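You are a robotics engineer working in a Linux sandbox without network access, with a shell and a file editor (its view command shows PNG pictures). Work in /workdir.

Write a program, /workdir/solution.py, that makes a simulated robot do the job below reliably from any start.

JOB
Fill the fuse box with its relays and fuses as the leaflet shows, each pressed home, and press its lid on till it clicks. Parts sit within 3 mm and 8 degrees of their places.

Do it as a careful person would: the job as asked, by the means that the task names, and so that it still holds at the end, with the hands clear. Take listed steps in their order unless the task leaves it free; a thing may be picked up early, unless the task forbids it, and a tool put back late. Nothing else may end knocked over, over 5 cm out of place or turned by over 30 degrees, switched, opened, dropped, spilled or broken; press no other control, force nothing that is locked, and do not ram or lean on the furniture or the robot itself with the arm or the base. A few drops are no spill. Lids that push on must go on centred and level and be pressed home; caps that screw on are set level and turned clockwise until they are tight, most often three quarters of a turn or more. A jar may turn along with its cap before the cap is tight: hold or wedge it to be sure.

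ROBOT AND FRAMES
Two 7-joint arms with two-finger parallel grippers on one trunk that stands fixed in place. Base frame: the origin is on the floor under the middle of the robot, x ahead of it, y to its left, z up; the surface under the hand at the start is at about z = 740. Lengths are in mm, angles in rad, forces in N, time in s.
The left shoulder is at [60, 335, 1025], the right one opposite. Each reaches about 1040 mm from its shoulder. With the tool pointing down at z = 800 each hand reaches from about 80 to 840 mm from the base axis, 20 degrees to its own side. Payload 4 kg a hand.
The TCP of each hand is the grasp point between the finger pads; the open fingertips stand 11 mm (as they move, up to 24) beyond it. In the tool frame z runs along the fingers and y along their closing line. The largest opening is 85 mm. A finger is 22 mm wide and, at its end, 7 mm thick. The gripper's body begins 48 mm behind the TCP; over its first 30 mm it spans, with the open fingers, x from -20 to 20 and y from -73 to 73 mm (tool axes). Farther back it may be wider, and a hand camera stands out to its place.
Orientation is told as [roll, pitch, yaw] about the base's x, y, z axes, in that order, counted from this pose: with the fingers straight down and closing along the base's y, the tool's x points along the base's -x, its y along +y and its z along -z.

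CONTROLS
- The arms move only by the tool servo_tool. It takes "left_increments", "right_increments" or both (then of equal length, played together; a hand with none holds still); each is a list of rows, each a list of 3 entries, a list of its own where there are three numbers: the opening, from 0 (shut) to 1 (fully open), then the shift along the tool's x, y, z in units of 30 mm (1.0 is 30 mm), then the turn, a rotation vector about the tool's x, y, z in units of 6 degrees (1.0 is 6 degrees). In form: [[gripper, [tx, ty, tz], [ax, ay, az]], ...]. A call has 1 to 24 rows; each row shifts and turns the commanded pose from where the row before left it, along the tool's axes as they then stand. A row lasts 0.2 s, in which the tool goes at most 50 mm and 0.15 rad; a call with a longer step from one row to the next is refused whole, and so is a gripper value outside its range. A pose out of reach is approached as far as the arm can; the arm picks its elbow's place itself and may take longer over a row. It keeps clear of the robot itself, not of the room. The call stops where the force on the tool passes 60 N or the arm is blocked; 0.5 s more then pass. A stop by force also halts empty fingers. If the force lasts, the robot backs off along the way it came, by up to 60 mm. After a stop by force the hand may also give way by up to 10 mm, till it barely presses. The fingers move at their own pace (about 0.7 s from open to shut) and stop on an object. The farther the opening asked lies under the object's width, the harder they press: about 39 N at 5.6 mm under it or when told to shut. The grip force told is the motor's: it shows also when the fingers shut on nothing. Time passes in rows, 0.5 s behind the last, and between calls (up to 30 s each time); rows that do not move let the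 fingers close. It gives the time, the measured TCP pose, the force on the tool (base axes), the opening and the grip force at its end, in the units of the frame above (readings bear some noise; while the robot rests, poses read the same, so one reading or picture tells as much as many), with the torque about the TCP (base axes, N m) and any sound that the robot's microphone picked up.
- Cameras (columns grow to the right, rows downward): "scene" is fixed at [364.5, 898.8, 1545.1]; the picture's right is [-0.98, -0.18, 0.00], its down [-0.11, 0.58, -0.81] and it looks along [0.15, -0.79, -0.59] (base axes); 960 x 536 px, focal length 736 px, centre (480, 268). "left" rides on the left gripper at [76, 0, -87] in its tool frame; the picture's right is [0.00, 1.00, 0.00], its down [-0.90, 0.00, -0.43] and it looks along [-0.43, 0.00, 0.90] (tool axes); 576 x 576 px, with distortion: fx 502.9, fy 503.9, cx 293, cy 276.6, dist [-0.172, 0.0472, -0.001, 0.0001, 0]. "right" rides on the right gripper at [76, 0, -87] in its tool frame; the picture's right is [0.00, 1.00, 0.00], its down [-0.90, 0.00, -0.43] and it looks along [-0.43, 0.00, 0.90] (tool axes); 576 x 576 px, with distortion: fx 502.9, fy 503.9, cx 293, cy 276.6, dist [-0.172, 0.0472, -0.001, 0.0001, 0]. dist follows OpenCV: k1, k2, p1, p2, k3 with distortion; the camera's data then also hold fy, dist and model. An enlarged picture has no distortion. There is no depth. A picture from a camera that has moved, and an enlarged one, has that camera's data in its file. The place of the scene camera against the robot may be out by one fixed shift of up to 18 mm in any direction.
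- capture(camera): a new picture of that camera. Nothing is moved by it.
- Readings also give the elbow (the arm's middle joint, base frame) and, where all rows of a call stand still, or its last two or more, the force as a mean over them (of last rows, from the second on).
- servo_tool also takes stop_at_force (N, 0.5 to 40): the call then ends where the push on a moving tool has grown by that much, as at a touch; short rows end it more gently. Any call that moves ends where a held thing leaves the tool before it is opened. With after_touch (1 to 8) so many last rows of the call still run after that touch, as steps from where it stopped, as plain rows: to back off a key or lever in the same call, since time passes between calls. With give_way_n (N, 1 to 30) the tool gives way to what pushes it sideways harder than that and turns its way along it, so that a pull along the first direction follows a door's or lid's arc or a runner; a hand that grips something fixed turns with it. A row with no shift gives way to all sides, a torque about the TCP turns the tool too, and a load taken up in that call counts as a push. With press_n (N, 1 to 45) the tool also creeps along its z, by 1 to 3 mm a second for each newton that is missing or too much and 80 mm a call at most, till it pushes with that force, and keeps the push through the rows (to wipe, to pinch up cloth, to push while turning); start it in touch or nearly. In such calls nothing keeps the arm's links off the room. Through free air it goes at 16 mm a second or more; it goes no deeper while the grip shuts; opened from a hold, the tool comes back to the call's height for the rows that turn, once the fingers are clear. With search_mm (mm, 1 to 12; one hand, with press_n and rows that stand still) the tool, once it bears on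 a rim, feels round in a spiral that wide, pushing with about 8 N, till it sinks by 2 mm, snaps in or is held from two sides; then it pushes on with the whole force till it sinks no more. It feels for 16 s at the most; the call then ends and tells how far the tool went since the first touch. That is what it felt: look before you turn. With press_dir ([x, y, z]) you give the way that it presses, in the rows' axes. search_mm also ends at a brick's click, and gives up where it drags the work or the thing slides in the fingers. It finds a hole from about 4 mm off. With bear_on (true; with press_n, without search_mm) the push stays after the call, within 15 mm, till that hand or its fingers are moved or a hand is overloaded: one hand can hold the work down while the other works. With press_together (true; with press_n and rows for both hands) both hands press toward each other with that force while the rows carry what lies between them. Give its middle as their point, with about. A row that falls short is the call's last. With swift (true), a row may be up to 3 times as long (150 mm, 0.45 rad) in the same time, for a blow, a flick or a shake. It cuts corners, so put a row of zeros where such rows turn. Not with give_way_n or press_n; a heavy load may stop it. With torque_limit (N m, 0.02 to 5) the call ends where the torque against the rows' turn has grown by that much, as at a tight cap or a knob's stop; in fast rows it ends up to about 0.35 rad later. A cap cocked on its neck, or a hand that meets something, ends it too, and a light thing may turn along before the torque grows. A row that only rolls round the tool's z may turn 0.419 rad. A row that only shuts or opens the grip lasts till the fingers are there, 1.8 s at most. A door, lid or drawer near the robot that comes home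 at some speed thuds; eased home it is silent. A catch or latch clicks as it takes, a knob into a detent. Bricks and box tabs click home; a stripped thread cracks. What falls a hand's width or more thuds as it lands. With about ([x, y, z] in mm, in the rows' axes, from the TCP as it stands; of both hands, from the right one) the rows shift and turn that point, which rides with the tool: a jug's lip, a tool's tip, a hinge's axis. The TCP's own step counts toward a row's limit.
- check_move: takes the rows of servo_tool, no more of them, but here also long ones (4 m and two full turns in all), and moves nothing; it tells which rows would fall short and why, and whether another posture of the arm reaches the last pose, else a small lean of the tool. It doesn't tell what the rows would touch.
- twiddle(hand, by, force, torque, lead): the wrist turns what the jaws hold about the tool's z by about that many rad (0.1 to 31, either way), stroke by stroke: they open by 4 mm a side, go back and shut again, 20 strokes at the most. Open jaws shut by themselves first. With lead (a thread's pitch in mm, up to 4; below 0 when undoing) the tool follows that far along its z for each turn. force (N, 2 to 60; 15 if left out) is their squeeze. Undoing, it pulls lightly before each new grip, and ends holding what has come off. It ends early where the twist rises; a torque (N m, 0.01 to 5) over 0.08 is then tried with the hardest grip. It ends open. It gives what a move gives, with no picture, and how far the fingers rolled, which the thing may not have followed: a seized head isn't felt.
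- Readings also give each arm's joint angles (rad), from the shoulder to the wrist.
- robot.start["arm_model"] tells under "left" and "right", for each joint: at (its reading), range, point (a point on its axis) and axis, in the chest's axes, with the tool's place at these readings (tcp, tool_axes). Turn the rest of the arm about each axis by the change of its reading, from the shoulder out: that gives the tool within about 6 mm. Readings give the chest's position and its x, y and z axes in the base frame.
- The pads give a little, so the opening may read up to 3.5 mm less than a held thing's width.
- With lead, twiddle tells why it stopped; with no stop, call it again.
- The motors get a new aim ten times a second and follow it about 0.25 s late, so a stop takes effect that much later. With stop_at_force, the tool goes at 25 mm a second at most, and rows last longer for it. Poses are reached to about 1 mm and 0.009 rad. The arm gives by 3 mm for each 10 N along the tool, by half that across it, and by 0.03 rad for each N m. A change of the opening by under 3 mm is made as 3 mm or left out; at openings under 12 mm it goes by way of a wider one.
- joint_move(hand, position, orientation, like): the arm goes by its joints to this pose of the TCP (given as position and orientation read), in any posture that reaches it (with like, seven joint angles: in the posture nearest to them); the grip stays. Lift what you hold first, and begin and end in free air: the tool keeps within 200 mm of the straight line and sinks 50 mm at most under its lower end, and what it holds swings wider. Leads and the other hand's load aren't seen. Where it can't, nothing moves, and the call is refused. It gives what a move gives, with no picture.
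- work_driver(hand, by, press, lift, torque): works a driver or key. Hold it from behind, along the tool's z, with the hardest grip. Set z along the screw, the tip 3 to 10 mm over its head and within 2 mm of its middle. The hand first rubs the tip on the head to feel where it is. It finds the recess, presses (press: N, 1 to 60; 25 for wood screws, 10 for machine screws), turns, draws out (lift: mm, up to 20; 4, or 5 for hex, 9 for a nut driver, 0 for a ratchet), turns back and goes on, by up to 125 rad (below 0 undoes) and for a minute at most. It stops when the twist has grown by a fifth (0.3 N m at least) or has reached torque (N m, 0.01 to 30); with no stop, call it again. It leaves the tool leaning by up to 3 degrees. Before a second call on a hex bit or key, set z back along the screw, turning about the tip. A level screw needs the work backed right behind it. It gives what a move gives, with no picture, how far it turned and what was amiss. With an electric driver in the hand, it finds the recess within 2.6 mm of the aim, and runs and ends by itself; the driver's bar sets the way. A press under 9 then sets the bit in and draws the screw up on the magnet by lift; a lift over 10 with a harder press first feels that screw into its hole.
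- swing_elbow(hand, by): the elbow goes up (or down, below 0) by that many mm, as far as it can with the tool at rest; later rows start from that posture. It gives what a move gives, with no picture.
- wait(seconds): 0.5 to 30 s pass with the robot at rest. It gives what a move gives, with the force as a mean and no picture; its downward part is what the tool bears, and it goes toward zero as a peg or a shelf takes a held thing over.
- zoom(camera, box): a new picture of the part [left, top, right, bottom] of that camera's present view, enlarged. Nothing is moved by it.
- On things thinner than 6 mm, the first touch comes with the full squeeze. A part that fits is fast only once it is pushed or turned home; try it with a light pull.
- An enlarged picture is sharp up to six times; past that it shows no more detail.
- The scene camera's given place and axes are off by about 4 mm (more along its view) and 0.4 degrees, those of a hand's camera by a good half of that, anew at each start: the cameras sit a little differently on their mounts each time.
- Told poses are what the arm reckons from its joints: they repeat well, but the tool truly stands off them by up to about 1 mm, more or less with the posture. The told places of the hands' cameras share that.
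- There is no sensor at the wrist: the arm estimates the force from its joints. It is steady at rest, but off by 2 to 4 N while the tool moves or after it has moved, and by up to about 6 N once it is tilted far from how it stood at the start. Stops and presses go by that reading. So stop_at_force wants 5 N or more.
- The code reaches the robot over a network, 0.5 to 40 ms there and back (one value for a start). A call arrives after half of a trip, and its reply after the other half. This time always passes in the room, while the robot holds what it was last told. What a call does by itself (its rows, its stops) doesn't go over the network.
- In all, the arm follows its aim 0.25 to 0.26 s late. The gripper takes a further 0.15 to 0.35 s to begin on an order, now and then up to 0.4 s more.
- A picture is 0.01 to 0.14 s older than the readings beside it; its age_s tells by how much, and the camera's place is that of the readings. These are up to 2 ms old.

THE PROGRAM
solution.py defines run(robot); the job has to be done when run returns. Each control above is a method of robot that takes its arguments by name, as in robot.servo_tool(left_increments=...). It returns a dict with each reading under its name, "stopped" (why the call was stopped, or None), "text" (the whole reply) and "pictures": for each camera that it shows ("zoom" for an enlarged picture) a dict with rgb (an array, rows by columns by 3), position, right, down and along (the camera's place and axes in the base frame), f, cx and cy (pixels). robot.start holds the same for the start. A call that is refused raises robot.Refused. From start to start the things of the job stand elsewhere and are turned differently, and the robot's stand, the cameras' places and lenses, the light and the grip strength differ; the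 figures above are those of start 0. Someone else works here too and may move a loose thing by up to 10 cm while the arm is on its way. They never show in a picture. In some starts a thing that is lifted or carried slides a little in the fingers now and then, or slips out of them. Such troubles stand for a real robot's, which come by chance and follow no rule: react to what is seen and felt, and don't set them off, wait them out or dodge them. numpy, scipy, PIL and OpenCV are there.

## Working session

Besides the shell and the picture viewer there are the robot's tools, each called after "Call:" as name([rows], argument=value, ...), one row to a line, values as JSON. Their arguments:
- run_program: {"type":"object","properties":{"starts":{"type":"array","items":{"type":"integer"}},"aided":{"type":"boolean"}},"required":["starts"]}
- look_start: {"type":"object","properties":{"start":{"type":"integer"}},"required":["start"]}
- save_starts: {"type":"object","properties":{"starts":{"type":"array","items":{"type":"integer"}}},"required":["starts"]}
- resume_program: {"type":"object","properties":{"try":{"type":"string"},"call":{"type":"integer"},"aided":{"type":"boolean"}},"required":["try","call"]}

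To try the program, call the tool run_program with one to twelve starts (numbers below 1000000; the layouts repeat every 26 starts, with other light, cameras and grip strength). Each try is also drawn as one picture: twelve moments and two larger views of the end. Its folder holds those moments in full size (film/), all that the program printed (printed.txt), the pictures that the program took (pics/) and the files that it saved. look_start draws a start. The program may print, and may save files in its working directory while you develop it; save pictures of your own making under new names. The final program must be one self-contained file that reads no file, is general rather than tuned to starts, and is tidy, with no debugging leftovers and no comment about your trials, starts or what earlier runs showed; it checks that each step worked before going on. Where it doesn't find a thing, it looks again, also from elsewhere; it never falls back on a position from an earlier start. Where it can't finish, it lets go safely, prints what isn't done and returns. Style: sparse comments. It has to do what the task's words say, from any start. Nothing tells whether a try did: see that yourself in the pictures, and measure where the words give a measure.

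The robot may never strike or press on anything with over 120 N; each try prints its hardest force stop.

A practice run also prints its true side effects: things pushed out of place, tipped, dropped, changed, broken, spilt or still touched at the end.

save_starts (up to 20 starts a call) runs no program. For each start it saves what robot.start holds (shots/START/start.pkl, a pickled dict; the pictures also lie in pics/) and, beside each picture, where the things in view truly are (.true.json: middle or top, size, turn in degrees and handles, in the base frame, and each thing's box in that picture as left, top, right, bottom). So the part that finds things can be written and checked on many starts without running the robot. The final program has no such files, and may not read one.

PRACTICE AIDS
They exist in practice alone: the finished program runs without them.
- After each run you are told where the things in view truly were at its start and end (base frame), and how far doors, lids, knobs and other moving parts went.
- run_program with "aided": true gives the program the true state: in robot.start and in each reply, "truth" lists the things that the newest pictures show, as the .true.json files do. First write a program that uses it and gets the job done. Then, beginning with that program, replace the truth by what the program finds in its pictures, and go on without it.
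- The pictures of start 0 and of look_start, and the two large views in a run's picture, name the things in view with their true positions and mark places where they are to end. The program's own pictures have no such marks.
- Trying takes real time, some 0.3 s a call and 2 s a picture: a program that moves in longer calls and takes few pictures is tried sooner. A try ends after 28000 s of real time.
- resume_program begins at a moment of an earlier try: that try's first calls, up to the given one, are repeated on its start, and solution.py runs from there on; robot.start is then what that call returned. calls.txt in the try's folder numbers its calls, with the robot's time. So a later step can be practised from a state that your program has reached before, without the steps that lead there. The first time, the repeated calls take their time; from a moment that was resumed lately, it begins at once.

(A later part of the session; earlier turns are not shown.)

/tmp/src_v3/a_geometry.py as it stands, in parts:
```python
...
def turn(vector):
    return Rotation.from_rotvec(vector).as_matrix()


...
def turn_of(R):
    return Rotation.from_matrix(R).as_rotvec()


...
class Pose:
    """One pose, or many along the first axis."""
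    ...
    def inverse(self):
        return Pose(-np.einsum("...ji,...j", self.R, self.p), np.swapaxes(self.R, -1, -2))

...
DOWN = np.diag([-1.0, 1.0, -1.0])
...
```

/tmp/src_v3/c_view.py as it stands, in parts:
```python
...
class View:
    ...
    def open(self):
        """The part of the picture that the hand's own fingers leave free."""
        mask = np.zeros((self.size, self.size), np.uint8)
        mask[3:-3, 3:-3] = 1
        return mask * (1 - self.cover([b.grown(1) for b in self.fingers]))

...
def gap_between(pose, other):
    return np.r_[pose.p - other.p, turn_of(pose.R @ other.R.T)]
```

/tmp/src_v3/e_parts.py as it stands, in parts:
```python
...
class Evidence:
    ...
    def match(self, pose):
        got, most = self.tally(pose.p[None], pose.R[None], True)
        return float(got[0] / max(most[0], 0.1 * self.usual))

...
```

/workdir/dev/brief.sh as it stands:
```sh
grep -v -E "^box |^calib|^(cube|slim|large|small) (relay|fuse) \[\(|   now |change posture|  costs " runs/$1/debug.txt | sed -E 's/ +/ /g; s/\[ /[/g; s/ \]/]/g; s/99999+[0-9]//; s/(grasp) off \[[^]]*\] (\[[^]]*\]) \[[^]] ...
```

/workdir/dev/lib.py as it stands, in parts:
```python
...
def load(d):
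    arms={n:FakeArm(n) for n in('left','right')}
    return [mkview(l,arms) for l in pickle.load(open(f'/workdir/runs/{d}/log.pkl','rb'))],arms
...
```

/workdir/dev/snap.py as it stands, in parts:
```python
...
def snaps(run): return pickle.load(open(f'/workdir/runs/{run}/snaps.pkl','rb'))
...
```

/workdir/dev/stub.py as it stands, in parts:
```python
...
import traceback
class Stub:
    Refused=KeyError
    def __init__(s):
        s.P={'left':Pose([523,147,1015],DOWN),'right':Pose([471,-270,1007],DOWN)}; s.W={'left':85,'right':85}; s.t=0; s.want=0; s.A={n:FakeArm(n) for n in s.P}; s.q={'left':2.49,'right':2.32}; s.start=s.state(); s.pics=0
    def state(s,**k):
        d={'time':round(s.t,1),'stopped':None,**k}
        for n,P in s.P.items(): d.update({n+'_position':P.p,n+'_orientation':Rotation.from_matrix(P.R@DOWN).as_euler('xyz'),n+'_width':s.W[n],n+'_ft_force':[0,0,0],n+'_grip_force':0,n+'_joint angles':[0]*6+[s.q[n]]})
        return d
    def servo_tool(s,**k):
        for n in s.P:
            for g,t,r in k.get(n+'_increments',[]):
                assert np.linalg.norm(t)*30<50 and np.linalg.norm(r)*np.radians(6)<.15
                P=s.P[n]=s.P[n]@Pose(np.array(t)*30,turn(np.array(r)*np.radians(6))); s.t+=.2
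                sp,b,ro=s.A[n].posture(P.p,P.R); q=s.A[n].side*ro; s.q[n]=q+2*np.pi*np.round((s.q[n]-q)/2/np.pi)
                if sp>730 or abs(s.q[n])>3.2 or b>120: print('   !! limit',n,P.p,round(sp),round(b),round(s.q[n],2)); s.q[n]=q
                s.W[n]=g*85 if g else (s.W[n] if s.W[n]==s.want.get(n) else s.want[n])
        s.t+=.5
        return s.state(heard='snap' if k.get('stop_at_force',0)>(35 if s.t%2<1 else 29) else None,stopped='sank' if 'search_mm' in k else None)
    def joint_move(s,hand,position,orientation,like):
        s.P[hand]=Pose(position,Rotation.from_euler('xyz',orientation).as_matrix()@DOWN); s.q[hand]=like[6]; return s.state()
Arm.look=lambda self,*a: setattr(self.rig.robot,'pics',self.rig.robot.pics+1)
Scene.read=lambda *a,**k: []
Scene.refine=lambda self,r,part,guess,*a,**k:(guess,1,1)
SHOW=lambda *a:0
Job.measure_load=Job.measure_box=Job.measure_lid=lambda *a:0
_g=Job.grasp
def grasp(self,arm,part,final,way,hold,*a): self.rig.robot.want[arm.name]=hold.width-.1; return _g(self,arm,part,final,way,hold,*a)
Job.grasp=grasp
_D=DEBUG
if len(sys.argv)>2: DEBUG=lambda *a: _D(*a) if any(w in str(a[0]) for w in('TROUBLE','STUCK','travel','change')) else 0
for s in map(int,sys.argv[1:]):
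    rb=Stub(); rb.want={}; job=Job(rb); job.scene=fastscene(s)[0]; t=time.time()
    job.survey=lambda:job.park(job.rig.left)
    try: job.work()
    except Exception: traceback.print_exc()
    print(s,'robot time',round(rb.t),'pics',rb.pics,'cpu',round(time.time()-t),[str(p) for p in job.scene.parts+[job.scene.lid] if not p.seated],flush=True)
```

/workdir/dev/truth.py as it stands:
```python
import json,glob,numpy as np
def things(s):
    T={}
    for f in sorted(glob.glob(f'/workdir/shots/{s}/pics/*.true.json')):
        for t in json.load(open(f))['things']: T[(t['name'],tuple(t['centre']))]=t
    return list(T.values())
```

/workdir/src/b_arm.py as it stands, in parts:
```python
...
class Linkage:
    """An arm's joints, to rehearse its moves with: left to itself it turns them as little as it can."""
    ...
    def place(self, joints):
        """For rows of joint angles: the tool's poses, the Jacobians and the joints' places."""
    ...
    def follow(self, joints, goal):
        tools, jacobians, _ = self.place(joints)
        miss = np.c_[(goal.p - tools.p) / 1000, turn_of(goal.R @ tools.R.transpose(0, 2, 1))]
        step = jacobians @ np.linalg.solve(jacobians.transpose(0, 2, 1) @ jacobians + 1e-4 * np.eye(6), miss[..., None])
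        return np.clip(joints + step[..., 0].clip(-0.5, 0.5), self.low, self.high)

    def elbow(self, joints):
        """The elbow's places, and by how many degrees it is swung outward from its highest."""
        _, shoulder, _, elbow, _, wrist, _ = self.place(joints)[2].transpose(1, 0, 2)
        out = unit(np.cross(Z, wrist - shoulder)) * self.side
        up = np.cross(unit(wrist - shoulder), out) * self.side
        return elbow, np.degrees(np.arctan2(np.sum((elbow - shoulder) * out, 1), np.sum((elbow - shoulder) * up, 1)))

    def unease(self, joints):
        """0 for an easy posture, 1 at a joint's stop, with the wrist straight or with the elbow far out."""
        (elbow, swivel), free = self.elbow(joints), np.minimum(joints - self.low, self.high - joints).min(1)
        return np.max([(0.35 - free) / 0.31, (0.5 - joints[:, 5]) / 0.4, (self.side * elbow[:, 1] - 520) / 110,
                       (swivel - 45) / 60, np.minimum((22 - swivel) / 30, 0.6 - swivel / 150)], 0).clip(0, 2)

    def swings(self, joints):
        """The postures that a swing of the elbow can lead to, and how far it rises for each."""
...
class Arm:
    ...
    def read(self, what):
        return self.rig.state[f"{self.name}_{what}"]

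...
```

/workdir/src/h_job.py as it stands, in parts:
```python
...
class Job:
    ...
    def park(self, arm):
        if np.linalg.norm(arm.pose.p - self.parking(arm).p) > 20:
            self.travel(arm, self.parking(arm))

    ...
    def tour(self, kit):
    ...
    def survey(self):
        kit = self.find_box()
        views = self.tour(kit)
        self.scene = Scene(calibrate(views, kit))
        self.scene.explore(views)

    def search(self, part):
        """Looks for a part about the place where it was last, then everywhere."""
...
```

```bash
cd /workdir; python - <<'E'
s=open('dev/stub.py').read()
a=s.index('class Stub'); b=s.index('Arm.look=')
s=s[:a]+'''class Stub:
    Refused=KeyError
    def __init__(s,seed):
        st=pickle.load(open(f'/workdir/shots/{seed}/start.pkl','rb')); s.model=st['arm_model']
        s.L={n:Linkage(s.model[n],st['chest position'],1 if n=='left' else -1) for n in('left','right')}
        s.q={n:np.array([st[n+'_joint angles']]) for n in s.L}; s.P={n:s.L[n].place(s.q[n])[0][0] for n in s.L}
        s.W={'left':85,'right':85}; s.t=0; s.want=0; s.start=s.state(arm_model=s.model,**{'chest position':st['chest position']}); s.pics=0; s.n=dict(swing=0,jm=0,short=0,elbow=0,flip=0,sw=[],u=[])
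    def state(s,**k):
        d={'time':round(s.t,1),'stopped':None,**k}
        for n,P in s.P.items(): d.update({n+'_position':P.p,n+'_orientation':Rotation.from_matrix(P.R@DOWN).as_euler('xyz'),n+'_width':s.W[n],n+'_ft_force':[0,0,0],n+'_grip_force':0,n+'_joint angles':s.q[n][0]})
        return d
    def servo_tool(s,**k):
        extra={}
        for n in s.P:
            L=s.L[n]
            for g,t,r in k.get(n+'_increments',[]):
                assert np.linalg.norm(t)*30<50 and np.linalg.norm(r)*np.radians(6)<.15
                P=s.P[n]=s.P[n]@Pose(np.array(t)*30,turn(np.array(r)*np.radians(6))); s.t+=.2
                for _ in range(8):
                    s.q[n]=L.follow(s.q[n],P); F=L.place(s.q[n])[0][0]; ok=np.linalg.norm(gap_between(F,P)/np.repeat([2,.02],3))<1
                    if ok: break
                if not ok: extra={'out of reach':1}
                if n=='right': s.n['elbow']=max(s.n['elbow'],round(-L.elbow(s.q[n])[0][0,1]))
                s.n['flip']+=s.q[n][0,5]<0
                s.W[n]=g*85 if g else (s.W[n] if s.W[n]==s.want.get(n) else s.want[n])
            if n+'_increments' in k:
                s.n['sw'].append(L.elbow(s.q[n])[1][0]); s.n['u'].append(L.unease(s.q[n])[0])
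                if extra: s.P[n]=F; s.n['short']+=1; print('   !! short',n,P.p,np.degrees(s.q[n][0]).round(),[f.name for f in traceback.extract_stack()[-7:-2]])
        s.t+=.5
        return s.state(heard='snap' if k.get('stop_at_force',0)>(35 if s.t%2<1 else 29) else None,stopped='sank' if 'search_mm' in k else None,**extra)
    def swing_elbow(s,hand,by):
        qs,rs=s.L[hand].swings(s.q[hand][0]); s.t+=1.8; s.n['swing']+=1
        if len(rs): s.q[hand]=qs[[np.abs(rs-by).argmin()]]
        return s.state()
    def joint_move(s,hand,position,orientation,like):
        s.P[hand]=Pose(position,Rotation.from_euler('xyz',orientation).as_matrix()@DOWN); s.n['jm']+=1; s.t+=5
        q=np.array([like]); A=s.L[hand].place(q)[0][0]
        for t in np.r_[1:21,[20]*5]/20: q=s.L[hand].follow(q,Pose(A.p+t*(s.P[hand].p-A.p),turn(t*turn_of(s.P[hand].R@A.R.T))@A.R))
        s.q[hand]=q; return s.state()
'''+s[b:]
s=s.replace("rb=Stub();","rb=Stub(s);").replace("job.survey=lambda:job.park(job.rig.left)","sc=job.scene; job.scene=None\n    def survey(): job.park(job.rig.left); job.tour(sc.kit); job.scene=sc\n    job.survey=survey")
s=s.replace("if not p.seated],flush","if not p.seated],{k:np.percentile(v,[1,10,50,90,99]) if isinstance(v,list) else v for k,v in rb.n.items()},flush")
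s=s.replace("'travel','change'","'travel','change',' now'")
open('dev/stub.py','w').write(s)
E
ls /tmp/scene*.pkl | wc -l; export OMP_NUM_THREADS=1 OPENBLAS_NUM_THREADS=1; (timeout 560 python dev/stub.py 4 7 0 > /tmp/a.txt 2>&1 & timeout 560 python dev/stub.py 22 15 1 > /tmp/b.txt 2>&1; wait); cat /tmp/a.txt /tmp/b.txt | cut -c1-330
```

```text
24
4 robot time 1497 pics 91 cpu 66 [] {'swing': 38, 'jm': 0, 'short': 0, 'elbow': 615, 'flip': 0, 'sw': array([-2.02, 12.99, 38.18, 65.06, 73.92]), 'u': array([0.  , 0.  , 0.09, 0.48, 0.61])}
7 robot time 1590 pics 99 cpu 103 [] {'swing': 69, 'jm': 0, 'short': 0, 'elbow': 597, 'flip': 0, 'sw': array([-12.26,   7.27,  36.21,  65.92,  76.06]), 'u': array([0.  , 0.  , 0.11, 0.56, 0.79])}
0 robot time 1444 pics 87 cpu 126 [] {'swing': 46, 'jm': 0, 'short': 0, 'elbow': 583, 'flip': 0, 'sw': array([-6.13, 16.16, 38.32, 66.64, 75.83]), 'u': array([0.  , 0.  , 0.02, 0.45, 0.64])}
Traceback (most recent call last):
  File "/workdir/dev/stub.py", line 53, in <module>
    rb=Stub(s); rb.want={}; job=Job(rb); job.scene=fastscene(s)[0]; t=time.time()
                                                   ~~~~~~~~~^^^
  File "<string>", line 5, in fastscene
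FileNotFoundError: [Errno 2] No such file or directory: '/tmp/scene22.pkl'
```

```bash
cd /workdir; cat dev/all.sh; cat dev/p1.py; cat dev/cal.py; ls /tmp/scene*.pkl
```

```text
export OMP_NUM_THREADS=1 OPENBLAS_NUM_THREADS=1; (python $1 0 1 2 3 4 5 6 7 8 9 10 11 > /tmp/o1 2>&1 & python $1 12 13 14 15 16 17 18 19 20 21 23 24 > /tmp/o2 2>&1; wait); cat /tmp/o1 /tmp/o2 | sed 's/array//g;s/np.float64//g'
exec(open('/workdir/dev/cal.py').read())
import time
cv2.setNumThreads(1)
def truth_of(s,vs):
    T={}
    for t in things(s)+[v.tag[1] for v in vs if v.tag[0]=='part']:
        if not any(t['name']==u['name'] and np.linalg.norm(np.subtract(t['centre'],u['centre']))<6 for u in T.values()): T[(t['name'],tuple(t['centre']))]=t
    return list(T.values())
def tname(p): return (f"{p.kind.name.split()[0]} {p.colour} fuse" if 'fuse' in p.kind.name else f"{p.colour.split()[-1]} {p.kind.name}")
def report(s,sc,vs):
    T=truth_of(s,vs); errs=[]
    for p in sc.parts:
        if not p.pose: print('   MISSING',p,[(t['centre'],t['tilt']) for t in T if t['name']==tname(p)]); continue
        c=p.pose([0,0,-p.kind.pin_length/2]); ts=[t for t in T if t['name']==tname(p)]
        if not ts: print('   no truth',p,c); continue
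        t=min(ts,key=lambda t:np.linalg.norm(c-t['centre'])); e=c-t['centre']; da=angle(p.pose.R[:,2],Z)-t['tilt']
        errs.append([*e,da])
        if np.linalg.norm(e)>2.2 or abs(da)>8 or p.match<.3: print('   BAD',p,c,t['centre'],e,'tilt',t['tilt'],round(da),round(p.match,2))
    print(s,'err median',np.median(np.abs(errs),0),'minmatch',round(min(p.match for p in sc.parts),2),flush=True)
if __name__=='__main__':
  for s in map(int,sys.argv[1:]):
    OUT=open(f'/tmp/dbg{s}.txt','w')
    vs,arms,kit=loadcal(s); S=[v for v in vs if v.tag in('first','survey')]
    t=time.time(); sc=Scene(kit); sc.balance(sc.read(S[::3])); Rd=sc.read(S)
    lk=sc.find_leaflet(Rd); sc.find_lid(Rd); Rd=sc.read(S); sc.locate(Rd,sc.parts)
    print(s,'t',round(time.time()-t),'leaf',round(lk),(kit.inverse()@sc.leaflet).p.round(),'lid',sc.lid.pose and ((kit.inverse()@sc.lid.pose).p.round(),angle(sc.lid.pose.R[:,2],Z).round(),np.degrees(turn_of(sc.lid.pose.R)[2]).round(),round(float(sc.lid.match),2)))
    report(s,sc,vs); t=time.time(); leads=[]
    for p in sc.parts:
        if not p.pose: continue
        c=p.pose([0,0,-p.kind.pin_length/2])
        Zs=[v for v in vs if v.tag[0]=='part' and np.linalg.norm(c-v.tag[1]['centre'])<12]
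        if len(Zs)>=2: p.pose,p.match,l=sc.refine(sc.read(Zs[-3:]),p,p.pose,partial(sc.unrest,p.kind),drops=(0,2,4)); leads.append(round(float(l),2))
    print('  zoom'); report(s,sc,vs)
    pk=lambda P:P and (P.p,P.R)
    pickle.dump(dict(kit=pk(kit),leaflet=pk(sc.leaflet),lid=pk(sc.lid.pose),parts=[(pk(p.pose),p.match) for p in sc.parts],cast={n:a.cast for n,a in arms.items()}),open(f'/tmp/scene{s}.pkl','wb'))
exec(open('/workdir/dev/lib.py').read())
import os
RUNS={int(d.split('start')[1]):os.path.basename(d) for d in glob.glob('/workdir/runs/01[78]_start*')}
def loadcal(s):
    vs,arms=load(RUNS[s])
    f=f'/tmp/cal{s}.pkl'
    if not os.path.exists(f):
        _,box=match_box(vs[0],Pose([620,-150,BOX_TOP]),200,range(-12,13,3))
        box=calibrate([v for v in vs if v.tag in('first','survey')],box)
        pickle.dump((box.p,box.R,{n:a.mount_error for n,a in arms.items()}),open(f,'wb'))
    p,R,m=pickle.load(open(f,'rb'))
    for n in m: arms[n].mount_error=m[n]
    for v in vs: v.place()
    return vs,arms,Pose(p,R)
def ortho(vs,pose,xr,yr,k):
    x=np.arange(xr[1],xr[0],-1/k); y=np.arange(yr[1],yr[0],-1/k)
    ims=[]
    for v in vs:
        im,seen=flatten(v,pose,x,y); im[~seen]=np.nan; ims.append(im)
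    import warnings
    with warnings.catch_warnings():
        warnings.simplefilter('ignore'); im=np.nan_to_num(np.nanmedian(ims,0)).astype(np.uint8).copy()
    for xx in range(-1000,1000,10):
        if xr[0]<xx<=xr[1]:
            i=int((xr[1]-xx)*k); cv2.line(im,(0,i),(12 if xx%50 else 24,i),(255,255,0)); 
            if xx%20==0: cv2.putText(im,str(xx),(26,i+4),0,.4,(255,255,0))
        if yr[0]<xx<=yr[1]:
            j=int((yr[1]-xx)*k); cv2.line(im,(j,0),(j,12 if xx%50 else 24),(255,255,0)); 
            if xx%20==0: cv2.putText(im,str(xx),(j-12,38),0,.4,(255,255,0))
    return im
EDGES=[(i,j) for i in range(8) for j in range(i) if bin(i^j).count('1')==1]
def draw(im,v,b,col=(255,0,255),k=1,off=(0,0)):
    px=(v.project(b.corners())+.5)*k-.5-off
    for i,j in EDGES: cv2.line(im,tuple((px[i]*16).astype(int)),tuple((px[j]*16).astype(int)),col,1,cv2.LINE_AA,4)
def crop(v,c,r,size,blocks=(),gamma=1,cols=None):
    px=v.project(np.asarray(c,float)); k=size/(2*r*v.scale(np.asarray(c,float))); off=(px+.5)*k-size/2
    im=cv2.warpAffine(v.rgb,np.array([[k,0,k*.5-.5-off[0]],[0,k,k*.5-.5-off[1]]]),(size,size),flags=cv2.INTER_CUBIC)
    im=((im/255)**gamma*255).astype(np.uint8)
    for n,b in enumerate(blocks): draw(im,v,b,cols[n] if cols else (255,0,255),k,off)
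    return im
def loadscene(s):
    vs,arms,kit=loadcal(s); d=pickle.load(open(f'/tmp/scene{s}.pkl','rb')); up=lambda P:P and Pose(*P)
    sc=Scene(kit); sc.leaflet=up(d['leaflet']); sc.leaflet=sc.leaflet if sc.leaflet.R[2,2]<.99 else sc.leaflet@Pose([0,0,0],spin(Y,30)); sc.lid.pose=up(d['lid'])
    for p,(P,m) in zip(sc.parts,d['parts']): p.pose=up(P); p.match=m
    for n,a in arms.items(): a.cast=d['cast'][n]
    return vs,arms,sc
def cropmap(v,m,c,r,size):
    import copy; w=copy.copy(v); w.rgb=np.dstack([(np.clip(-m,0,1)*255),np.clip(m,0,1)*255,m*0]).astype(np.uint8); return crop(w,c,r,size)
/tmp/scene0.pkl
/tmp/scene1.pkl
/tmp/scene10.pkl
/tmp/scene11.pkl
/tmp/scene12.pkl
/tmp/scene13.pkl
/tmp/scene14.pkl
/tmp/scene15.pkl
/tmp/scene16.pkl
/tmp/scene17.pkl
/tmp/scene18.pkl
/tmp/scene19.pkl
/tmp/scene2.pkl
/tmp/scene20.pkl
/tmp/scene21.pkl
/tmp/scene23.pkl
/tmp/scene24.pkl
/tmp/scene3.pkl
/tmp/scene4.pkl
/tmp/scene5.pkl
/tmp/scene6.pkl
/tmp/scene7.pkl
/tmp/scene8.pkl
/tmp/scene9.pkl
```

```bash
cd /workdir; bash dev/brief.sh 023_start19 | awk '/small fuse \[/{f=1} f' | grep -n -B3 -A3 -E "grasp failed|TROUBLE" | cut -c1-170 | head -120
```

```text
54- #34 study [0.85 0.52 -0.64] turn [-0.68 -5.44 0.78] flip 180 match 0.93 lead 0.046
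55- pick left 10.2 rough w 20.0 bite 1.8 spare 5.5 tilt 0.0
56- grasp [-0.23 0.71 -0.04] width 0.0 of 20.0 False
57: grasp failed off [0.37 -0.69 -0.04] [-0.23 0.71 -0.04] F [-0.7, -0.2, -0.7] False
58: TROUBLE the fingers did not close on the blue small fuse 1276.3
59- #35 study [-0.53 0.14 0.52] turn [1.87 6.27 -2.06] flip 0 match 1.02 lead 0.088
60- #36 study [-0.09 -0.7 -0.] turn [-2.25 -1.4 1.24] flip 180 match 0.91 lead 0.089
61- pick left 8.9 rough w 6.0 bite 2.9 spare 5.5 tilt 0.0
62- grasp [0.19 0.09 -0.91] width 0.0 of 6.0 False
63: grasp failed off [-0.11 -0.11 0.69] [0.19 0.09 -0.91] F [-1.7, -0.6, 0.1] False
64: TROUBLE the fingers did not close on the blue small fuse 1308.1
65- #37 study [-0.13 0.13 0.25] turn [1.03 -1.77 1.08] flip 0 match 1.02 lead 0.091
66- #38 study [0.18 -0.16 0.04] turn [0.47 -0.74 0.88] flip 0 match 0.89 lead 0.100
67- pick left 8.4 w 19.1 bite 1.6 spare 5.5 tilt 4.0
68- grasp [0.6 -0.01 -0.32] width 0.0 of 19.1 False
69: grasp failed off [-0.29 0.08 -0.16] [0.6 -0.01 -0.32] F [-3.1, -0.6, 1.3] False
70: TROUBLE the fingers did not close on the blue small fuse 1339.7
71- #39 study [-0.09 0.92 -0.16] turn [-0.86 3.8 -2.79] flip 0 match 1.05 lead 0.100
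72- #40 study [-0.02 0.11 0.13] turn [0.03 0.38 0.31] flip 0 match 0.98 lead 0.086
73- pick left 5.8 w 5.1 bite 2.1 spare 5.5 tilt 0.0
74- grasp [0.04 0.21 -0.55] width 0.0 of 5.1 False
75: grasp failed off [0.04 0.32 -0.25] [0.04 0.21 -0.55] F [-1.4, -2.9, 0.5] False
76: TROUBLE the fingers did not close on the blue small fuse 1369.2
77- #41 study [-0.28 -0.49 -0.06] turn [-0.26 -0.41 1.82] flip 0 match 0.93 lead 0.088
78- pick left 6.4 w 5.1 bite 2.1 spare 5.5 tilt 0.0
79- grasp [-0.42 -0.01 -0.82] width 0.0 of 5.1 False
80: grasp failed off [0.08 -0.06 -0.52] [-0.42 -0.01 -0.82] F [-1.1, -0.5, 1.6] False
81: TROUBLE the fingers did not close on the blue small fuse 1389.0
82- #42 study [1.81 -0.02 -0.58] turn [0.25 0.09 -4.32] flip 179 match 0.63 lead 0.056
83- pick right 10.3 rough w 6.0 bite 1.9 spare 5.5 tilt 0.0
84- grasp [-0.69 -0.01 -0.64] width 0.0 of 6.0 False
85: grasp failed off [0.01 -0.11 0.76] [-0.69 -0.01 -0.64] F [-0.9, 1.6, 0.0] False
86: TROUBLE the fingers did not close on the blue small fuse 1415.5
87- #43 study [2.3 0.05 -0.11] turn [0.66 17.02 3.84] flip 180 match 1.01 lead 0.098
88- #44 study [-0.11 0.12 -0.19] turn [0.18 -1.19 -0.12] flip 180 match 1.03 lead 0.100
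89- pick left 10.1 rough w 20.0 bite 1.9 spare 5.5 tilt 0.0
90- grasp [0.59 0.04 0.41] width 0.0 of 20.0 False
91: grasp failed off [-0.21 0.04 -0.19] [0.59 0.04 0.41] F [-1.7, -1.7, -0.4] False
92: TROUBLE the fingers did not close on the blue small fuse 1454.8
93- #45 study [-0.41 3.14 1.11] turn [-15.1 2.75 3.78] flip 0 match 0.99 lead 0.100
94- #46 study [0.07 -0.02 0.18] turn [0.21 0.79 0.56] flip 180 match 1.00 lead 0.098
95- pick left 7.8 rough w 8.0 bite 3.9 spare 5.5 tilt 0.0
--
115- #52 study [1.59 0.85 -0.82] turn [-3.25 8.79 -1.92] flip 0 match 0.62 lead 0.100
116- pick left 7.3 rough w 20.0 bite 6.0 spare 5.5 tilt 0.0
117- grasp [0.21 -0.54 0.1] width 9.6 of 20.0 False
118: TROUBLE the blue small fuse has slipped out of the fingers 1650.1
119- search blue small fuse [420.56 43.12 742.16] 0.720893595989351
120- #53 study [0.08 -0.29 0.48] turn [-0.93 1.87 0.88] flip 180 match 0.71 lead 0.100
121- pick left 3.6 w 19.1 bite 3.4 spare 5.5 tilt 2.0
```

```bash
cd /workdir; (bash dev/all.sh dev/p1.py > /tmp/p1.txt 2>&1 &) ; cat dev/snap.py | head -40; bash dev/brief.sh 023_start19 | awk '/small fuse \[/{f=1} f' | sed -n '50,56p;93,130p' | cut -c1-170; python - <<'E'
exec(open('/workdir/dev/lib.py').read())
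S=pickle.load(open('runs/023_start19/snaps.pkl','rb'))
for k in range(33,54):
    s=S[k]; kit=Pose(*s['kit']); P=kit.inverse()@Pose(*s['pose']); print(k,s['tag'],P.p,P.R[:,0],P.R[:,2])
E
```

```text
exec(open('/workdir/dev/lib.py').read())
def snaps(run): return pickle.load(open(f'/workdir/runs/{run}/snaps.pkl','rb'))
up=lambda P:P and Pose(*P)
_SC={}
def restore(run,sn):
    files=sorted(glob.glob(f'/workdir/runs/{run}/pics/*_zoom.png'),key=lambda f:int(f.split('/')[-1].split('_')[0]))
    arms={n:FakeArm(n) for n in('left','right')}
    for n,(m,c) in sn['arms'].items(): arms[n].mount_error,arms[n].cast=m,c
    vs=[mkview(dict(m,rgb=cv2.imread(files[m['n']])[...,::-1].copy(),tag=''),arms) for m in sn['views']]
    if run not in _SC: _SC.clear(); _SC[run]=Scene(up(sn['kit']))
    sc=_SC[run]; sc.box=up(sn['box']); sc.leaflet=up(sn['leaflet'])
    for p,P in zip(sc.parts+[sc.lid],sn['poses']): p.pose=up(P)
    part=(sc.parts+[sc.lid])[sn['part']]; part.lead=sn['lead']
    return sc,part,vs
 over [-0.13 0.4 -12.76] [-2.04 -4.51 -0.41] tilt 1.0 bite 6.1 grip 41.1
 touch 6.0 of 9.4 [0.3, 0.5, 0.3] False
 search 0.4 [-0.3, 0.5, -0.4] [-0.35 0.3 0.01] : it sank and bears again, or is held fro True 1236.4
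blue small fuse [602.52 107.44 760.44] t 1239.5
 #34 study [0.85 0.52 -0.64] turn [-0.68 -5.44 0.78] flip 180 match 0.93 lead 0.046
 pick left 10.2 rough w 20.0 bite 1.8 spare 5.5 tilt 0.0
 grasp [-0.23 0.71 -0.04] width 0.0 of 20.0 False
 #45 study [-0.41 3.14 1.11] turn [-15.1 2.75 3.78] flip 0 match 0.99 lead 0.100
 #46 study [0.07 -0.02 0.18] turn [0.21 0.79 0.56] flip 180 match 1.00 lead 0.098
 pick left 7.8 rough w 8.0 bite 3.9 spare 5.5 tilt 0.0
 grasp [0.08 -0.28 0.05] width 5.8 of 8.0 False
 put down [407.92 38.06 781.68] 75.0
 #47 study [-0.72 -3.36 -5.92] turn [-1.52 4.23 3.92] flip 180 match -0.07 lead 0.046
 #48 restudy [-6.68 -9.89 -11.81] turn [71.9 -6.86 -12.02] flip 0 match 0.80 lead 0.100
 #49 study [-0.37 -0.08 -0.64] turn [-1.47 0.11 0.43] flip 0 match 0.67 lead 0.100
 pick left 3.7 w 19.1 bite 3.4 spare 5.5 tilt 2.0
 grasp [0.99 0.32 -0.11] width 19.2 of 19.1 False
 #50 held [0.34 -0.3 -0.37] turn [0.82 2.37 0.39] flip 179 match 0.90 lead 0.083
 hand over to right 3.1 w 5.1 bite 3.6 giver bite 3.5
 grasp [0.1 0.16 -0.97] width 5.1 of 5.1 False
 box [0.19 -0.57 -0.14] [0.34 1.26 1.89] 0.58
 over [-0.25 -0.22 -13.72] [-0.34 2.93 -2.51] tilt 1.0 bite 2.7 grip 41.4
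 touch 4.9 of 9.4 [-0.9, 0.9, 6.2] False
 search -0.6 [-0.5, 2.0, 0.6] [0.01 0.18 -0.] : it sank and bears again, or is held fro True 1591.1
blue small fuse [491.48 157.07 747.98] t 1594.0
 #51 study [-2.6 -0.76 -0.54] turn [4.83 8.22 -5.31] flip 179 match 0.70 lead 0.100
 pick right 7.4 rough w 20.0 bite 5.4 spare 5.5 tilt 0.0
 grasp [-0.02 0.21 0.06] width 18.9 of 20.0 False
 put down [410.01 43.17 765.87] 75.0
 #52 study [1.59 0.85 -0.82] turn [-3.25 8.79 -1.92] flip 0 match 0.62 lead 0.100
 pick left 7.3 rough w 20.0 bite 6.0 spare 5.5 tilt 0.0
 grasp [0.21 -0.54 0.1] width 9.6 of 20.0 False
 TROUBLE the blue small fuse has slipped out of the fingers 1650.1
 search blue small fuse [420.56 43.12 742.16] 0.720893595989351
 #53 study [0.08 -0.29 0.48] turn [-0.93 1.87 0.88] flip 180 match 0.71 lead 0.100
 pick left 3.6 w 19.1 bite 3.4 spare 5.5 tilt 2.0
 grasp [0.01 0.16 0.02] width 19.2 of 19.1 False
 #54 held [0.37 -0.14 0.29] turn [1.71 3.47 1.2] flip 180 match 0.86 lead 0.083
 hand over to right 2.9 w 5.1 bite 4.7 giver bite 2.9
 grasp [0.45 0.68 -0.3] width 5.1 of 5.1 False
 box [0.09 -0.61 0.07] [0.17 0.96 1.97] 0.45
 over [-0.52 0.32 -13.71] [-5.16 1.29 1.32] tilt 1.0 bite 4.4 grip 41.6
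 touch 7.3 of 9.4 [-1.2, 0.8, 1.3] False
 search -0.1 [-1.6, 0.7, 0.2] [0.15 0.22 -0.] : it sank and bears again, or is held fro True 1748.6
lid t 1751.8
33 held [-188.86  139.88   51.62] [-0.97  0.    0.23] [ 0.12 -0.84  0.52]
34 study [  4.71 247.86 -24.22] [ 0. -1.  0.] [-0.11  0.    0.99]
35 study [  4.18 248.   -23.7 ] [-0.04 -1.   -0.03] [-0.   -0.03  1.  ]
36 study [  4.09 247.3  -23.7 ] [ 0.02  1.   -0.01] [-0.03  0.01  1.  ]
37 study [  3.95 247.44 -23.45] [-0.    1.    0.01] [-0.06 -0.01  1.  ]
38 study [  4.14 247.27 -23.41] [-0.02  1.    0.01] [-0.07 -0.02  1.  ]
39 study [  4.05 248.19 -23.56] [ 0.03  1.   -0.  ] [-0.01  0.    1.  ]
40 study [  4.03 248.3  -23.43] [ 0.02  1.   -0.  ] [0. 0. 1.]
41 study [  3.75 247.81 -23.49] [-0.01  1.   -0.01] [-0.01  0.01  1.  ]
42 study [  5.56 247.78 -24.07] [-0.07 -1.    0.  ] [-0.  0.  1.]
43 study [  7.86 247.83 -24.17] [0. 1. 0.] [ 0.29 -0.    0.96]
44 study [  7.76 247.95 -24.36] [-0. -1. -0.] [ 0.27 -0.    0.96]
45 study [  7.35 251.1  -23.26] [ 0.07 -0.96  0.26] [0.31 0.26 0.91]
46 study [  7.41 251.08 -23.08] [-0.08  0.96 -0.25] [0.32 0.26 0.91]
47 study [-178.8   177.01  -35.33] [ 0.93  0.14 -0.33] [-0.35  0.26 -0.9 ]
48 restudy [-184.76  170.48  -41.22] [ 1.    0.04 -0.02] [ 0.04 -1.   -0.02]
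49 study [-185.13  170.4   -41.86] [ 1.    0.05 -0.03] [ 0.05 -1.    0.01]
50 held [-188.57  140.3    50.48] [-0.97  0.    0.24] [ 0.13 -0.84  0.52]
51 study [-109.74  296.27  -36.57] [0.85 0.07 0.52] [ 0.06 -1.    0.03]
52 study [-176.79  180.47  -37.58] [0.92 0.06 0.38] [ 0.04 -1.    0.08]
53 study [-178.05  182.84  -41.38] [-1.   -0.02  0.03] [ 0.02 -1.    0.01]
```

View /workdir/runs/023_start19/crops1.jpg

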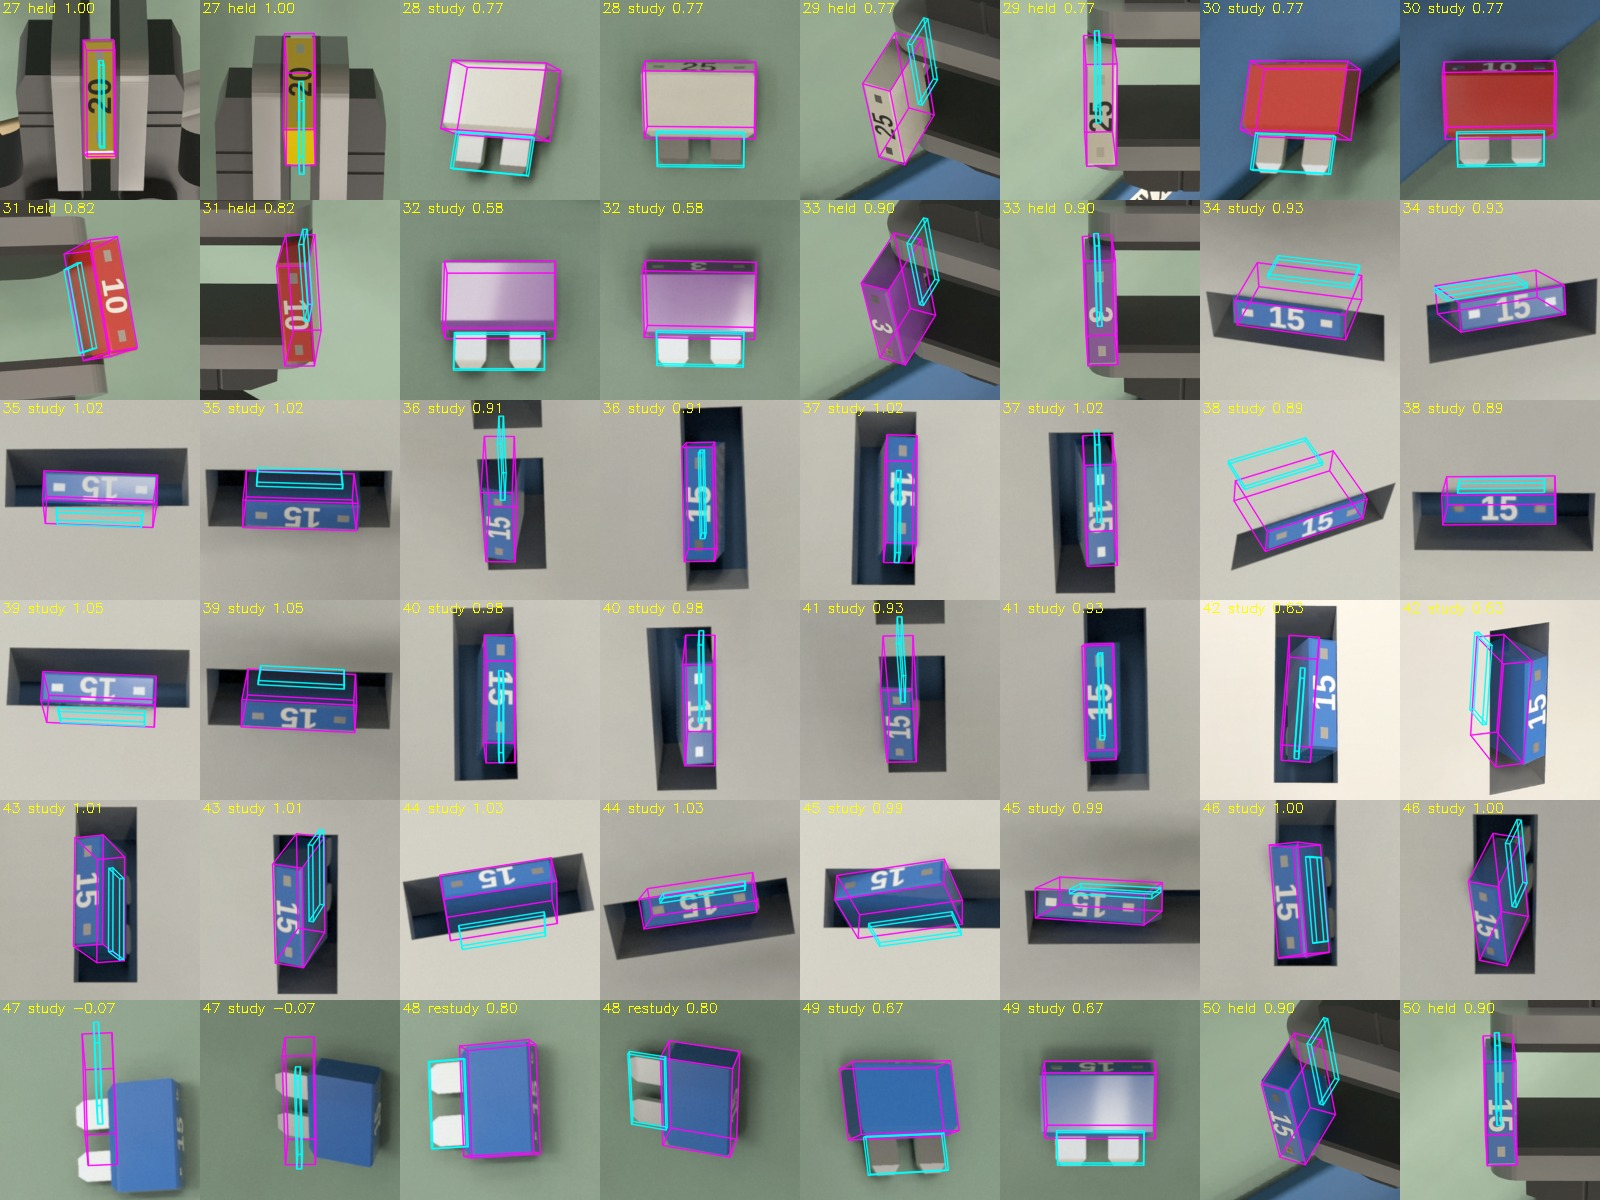

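```bash
cd /workdir; cat > dev/g1.py <<'E'
exec(open('/workdir/dev/lib.py').read())
import re
tot={}
for d in sorted(sum([glob.glob(f'runs/{a}_start*') for a in sys.argv[1:]],[])):
    L=open(d+'/debug.txt').read().split('\n'); S=pickle.load(open(d+'/snaps.pkl','rb')); sn=None
    for i,l in enumerate(L):
        if re.match(r'\s+#\d+ (re)?study',l): sn=S[int(l.split()[0][1:])]
        if l.startswith('  pick '):
            nxt=[x for x in L[i+1:i+6] if 'change posture' not in x and 'now' not in x]
            tr=[x for x in nxt[:3] if 'TROUBLE' in x]; rough='rough' in l; bite=float(l.split('bite')[1].split()[0])
            key=(rough,min(int(bite),6)); t=tot.setdefault(key,[0,0]); t[0]+=1; t[1]+=bool(tr)
            if tr:
                P=Pose(*sn['kit']).inverse()@Pose(*sn['pose']); g=re.search(r'width (\S+)',nxt[0])
                print(d[5:],sn['part'],P.p.round(),'z',P.R[2].round(2),' '.join(l.split()[1:]),'|',g and g.group(1),nxt[0].split()[-1],' '.join(tr[0].split()[1:])[-45:])
for k in sorted(tot): print(k,tot[k])
E
python dev/g1.py 020 021 023
```

```text
Traceback (most recent call last):
  File "/workdir/dev/g1.py", line 5, in <module>
    L=open(d+'/debug.txt').read().split('\n'); S=pickle.load(open(d+'/snaps.pkl','rb')); sn=None
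                                                             ~~~~^^^^^^^^^^^^^^^^^^^^^
FileNotFoundError: [Errno 2] No such file or directory: 'runs/020_start0/snaps.pkl'
```

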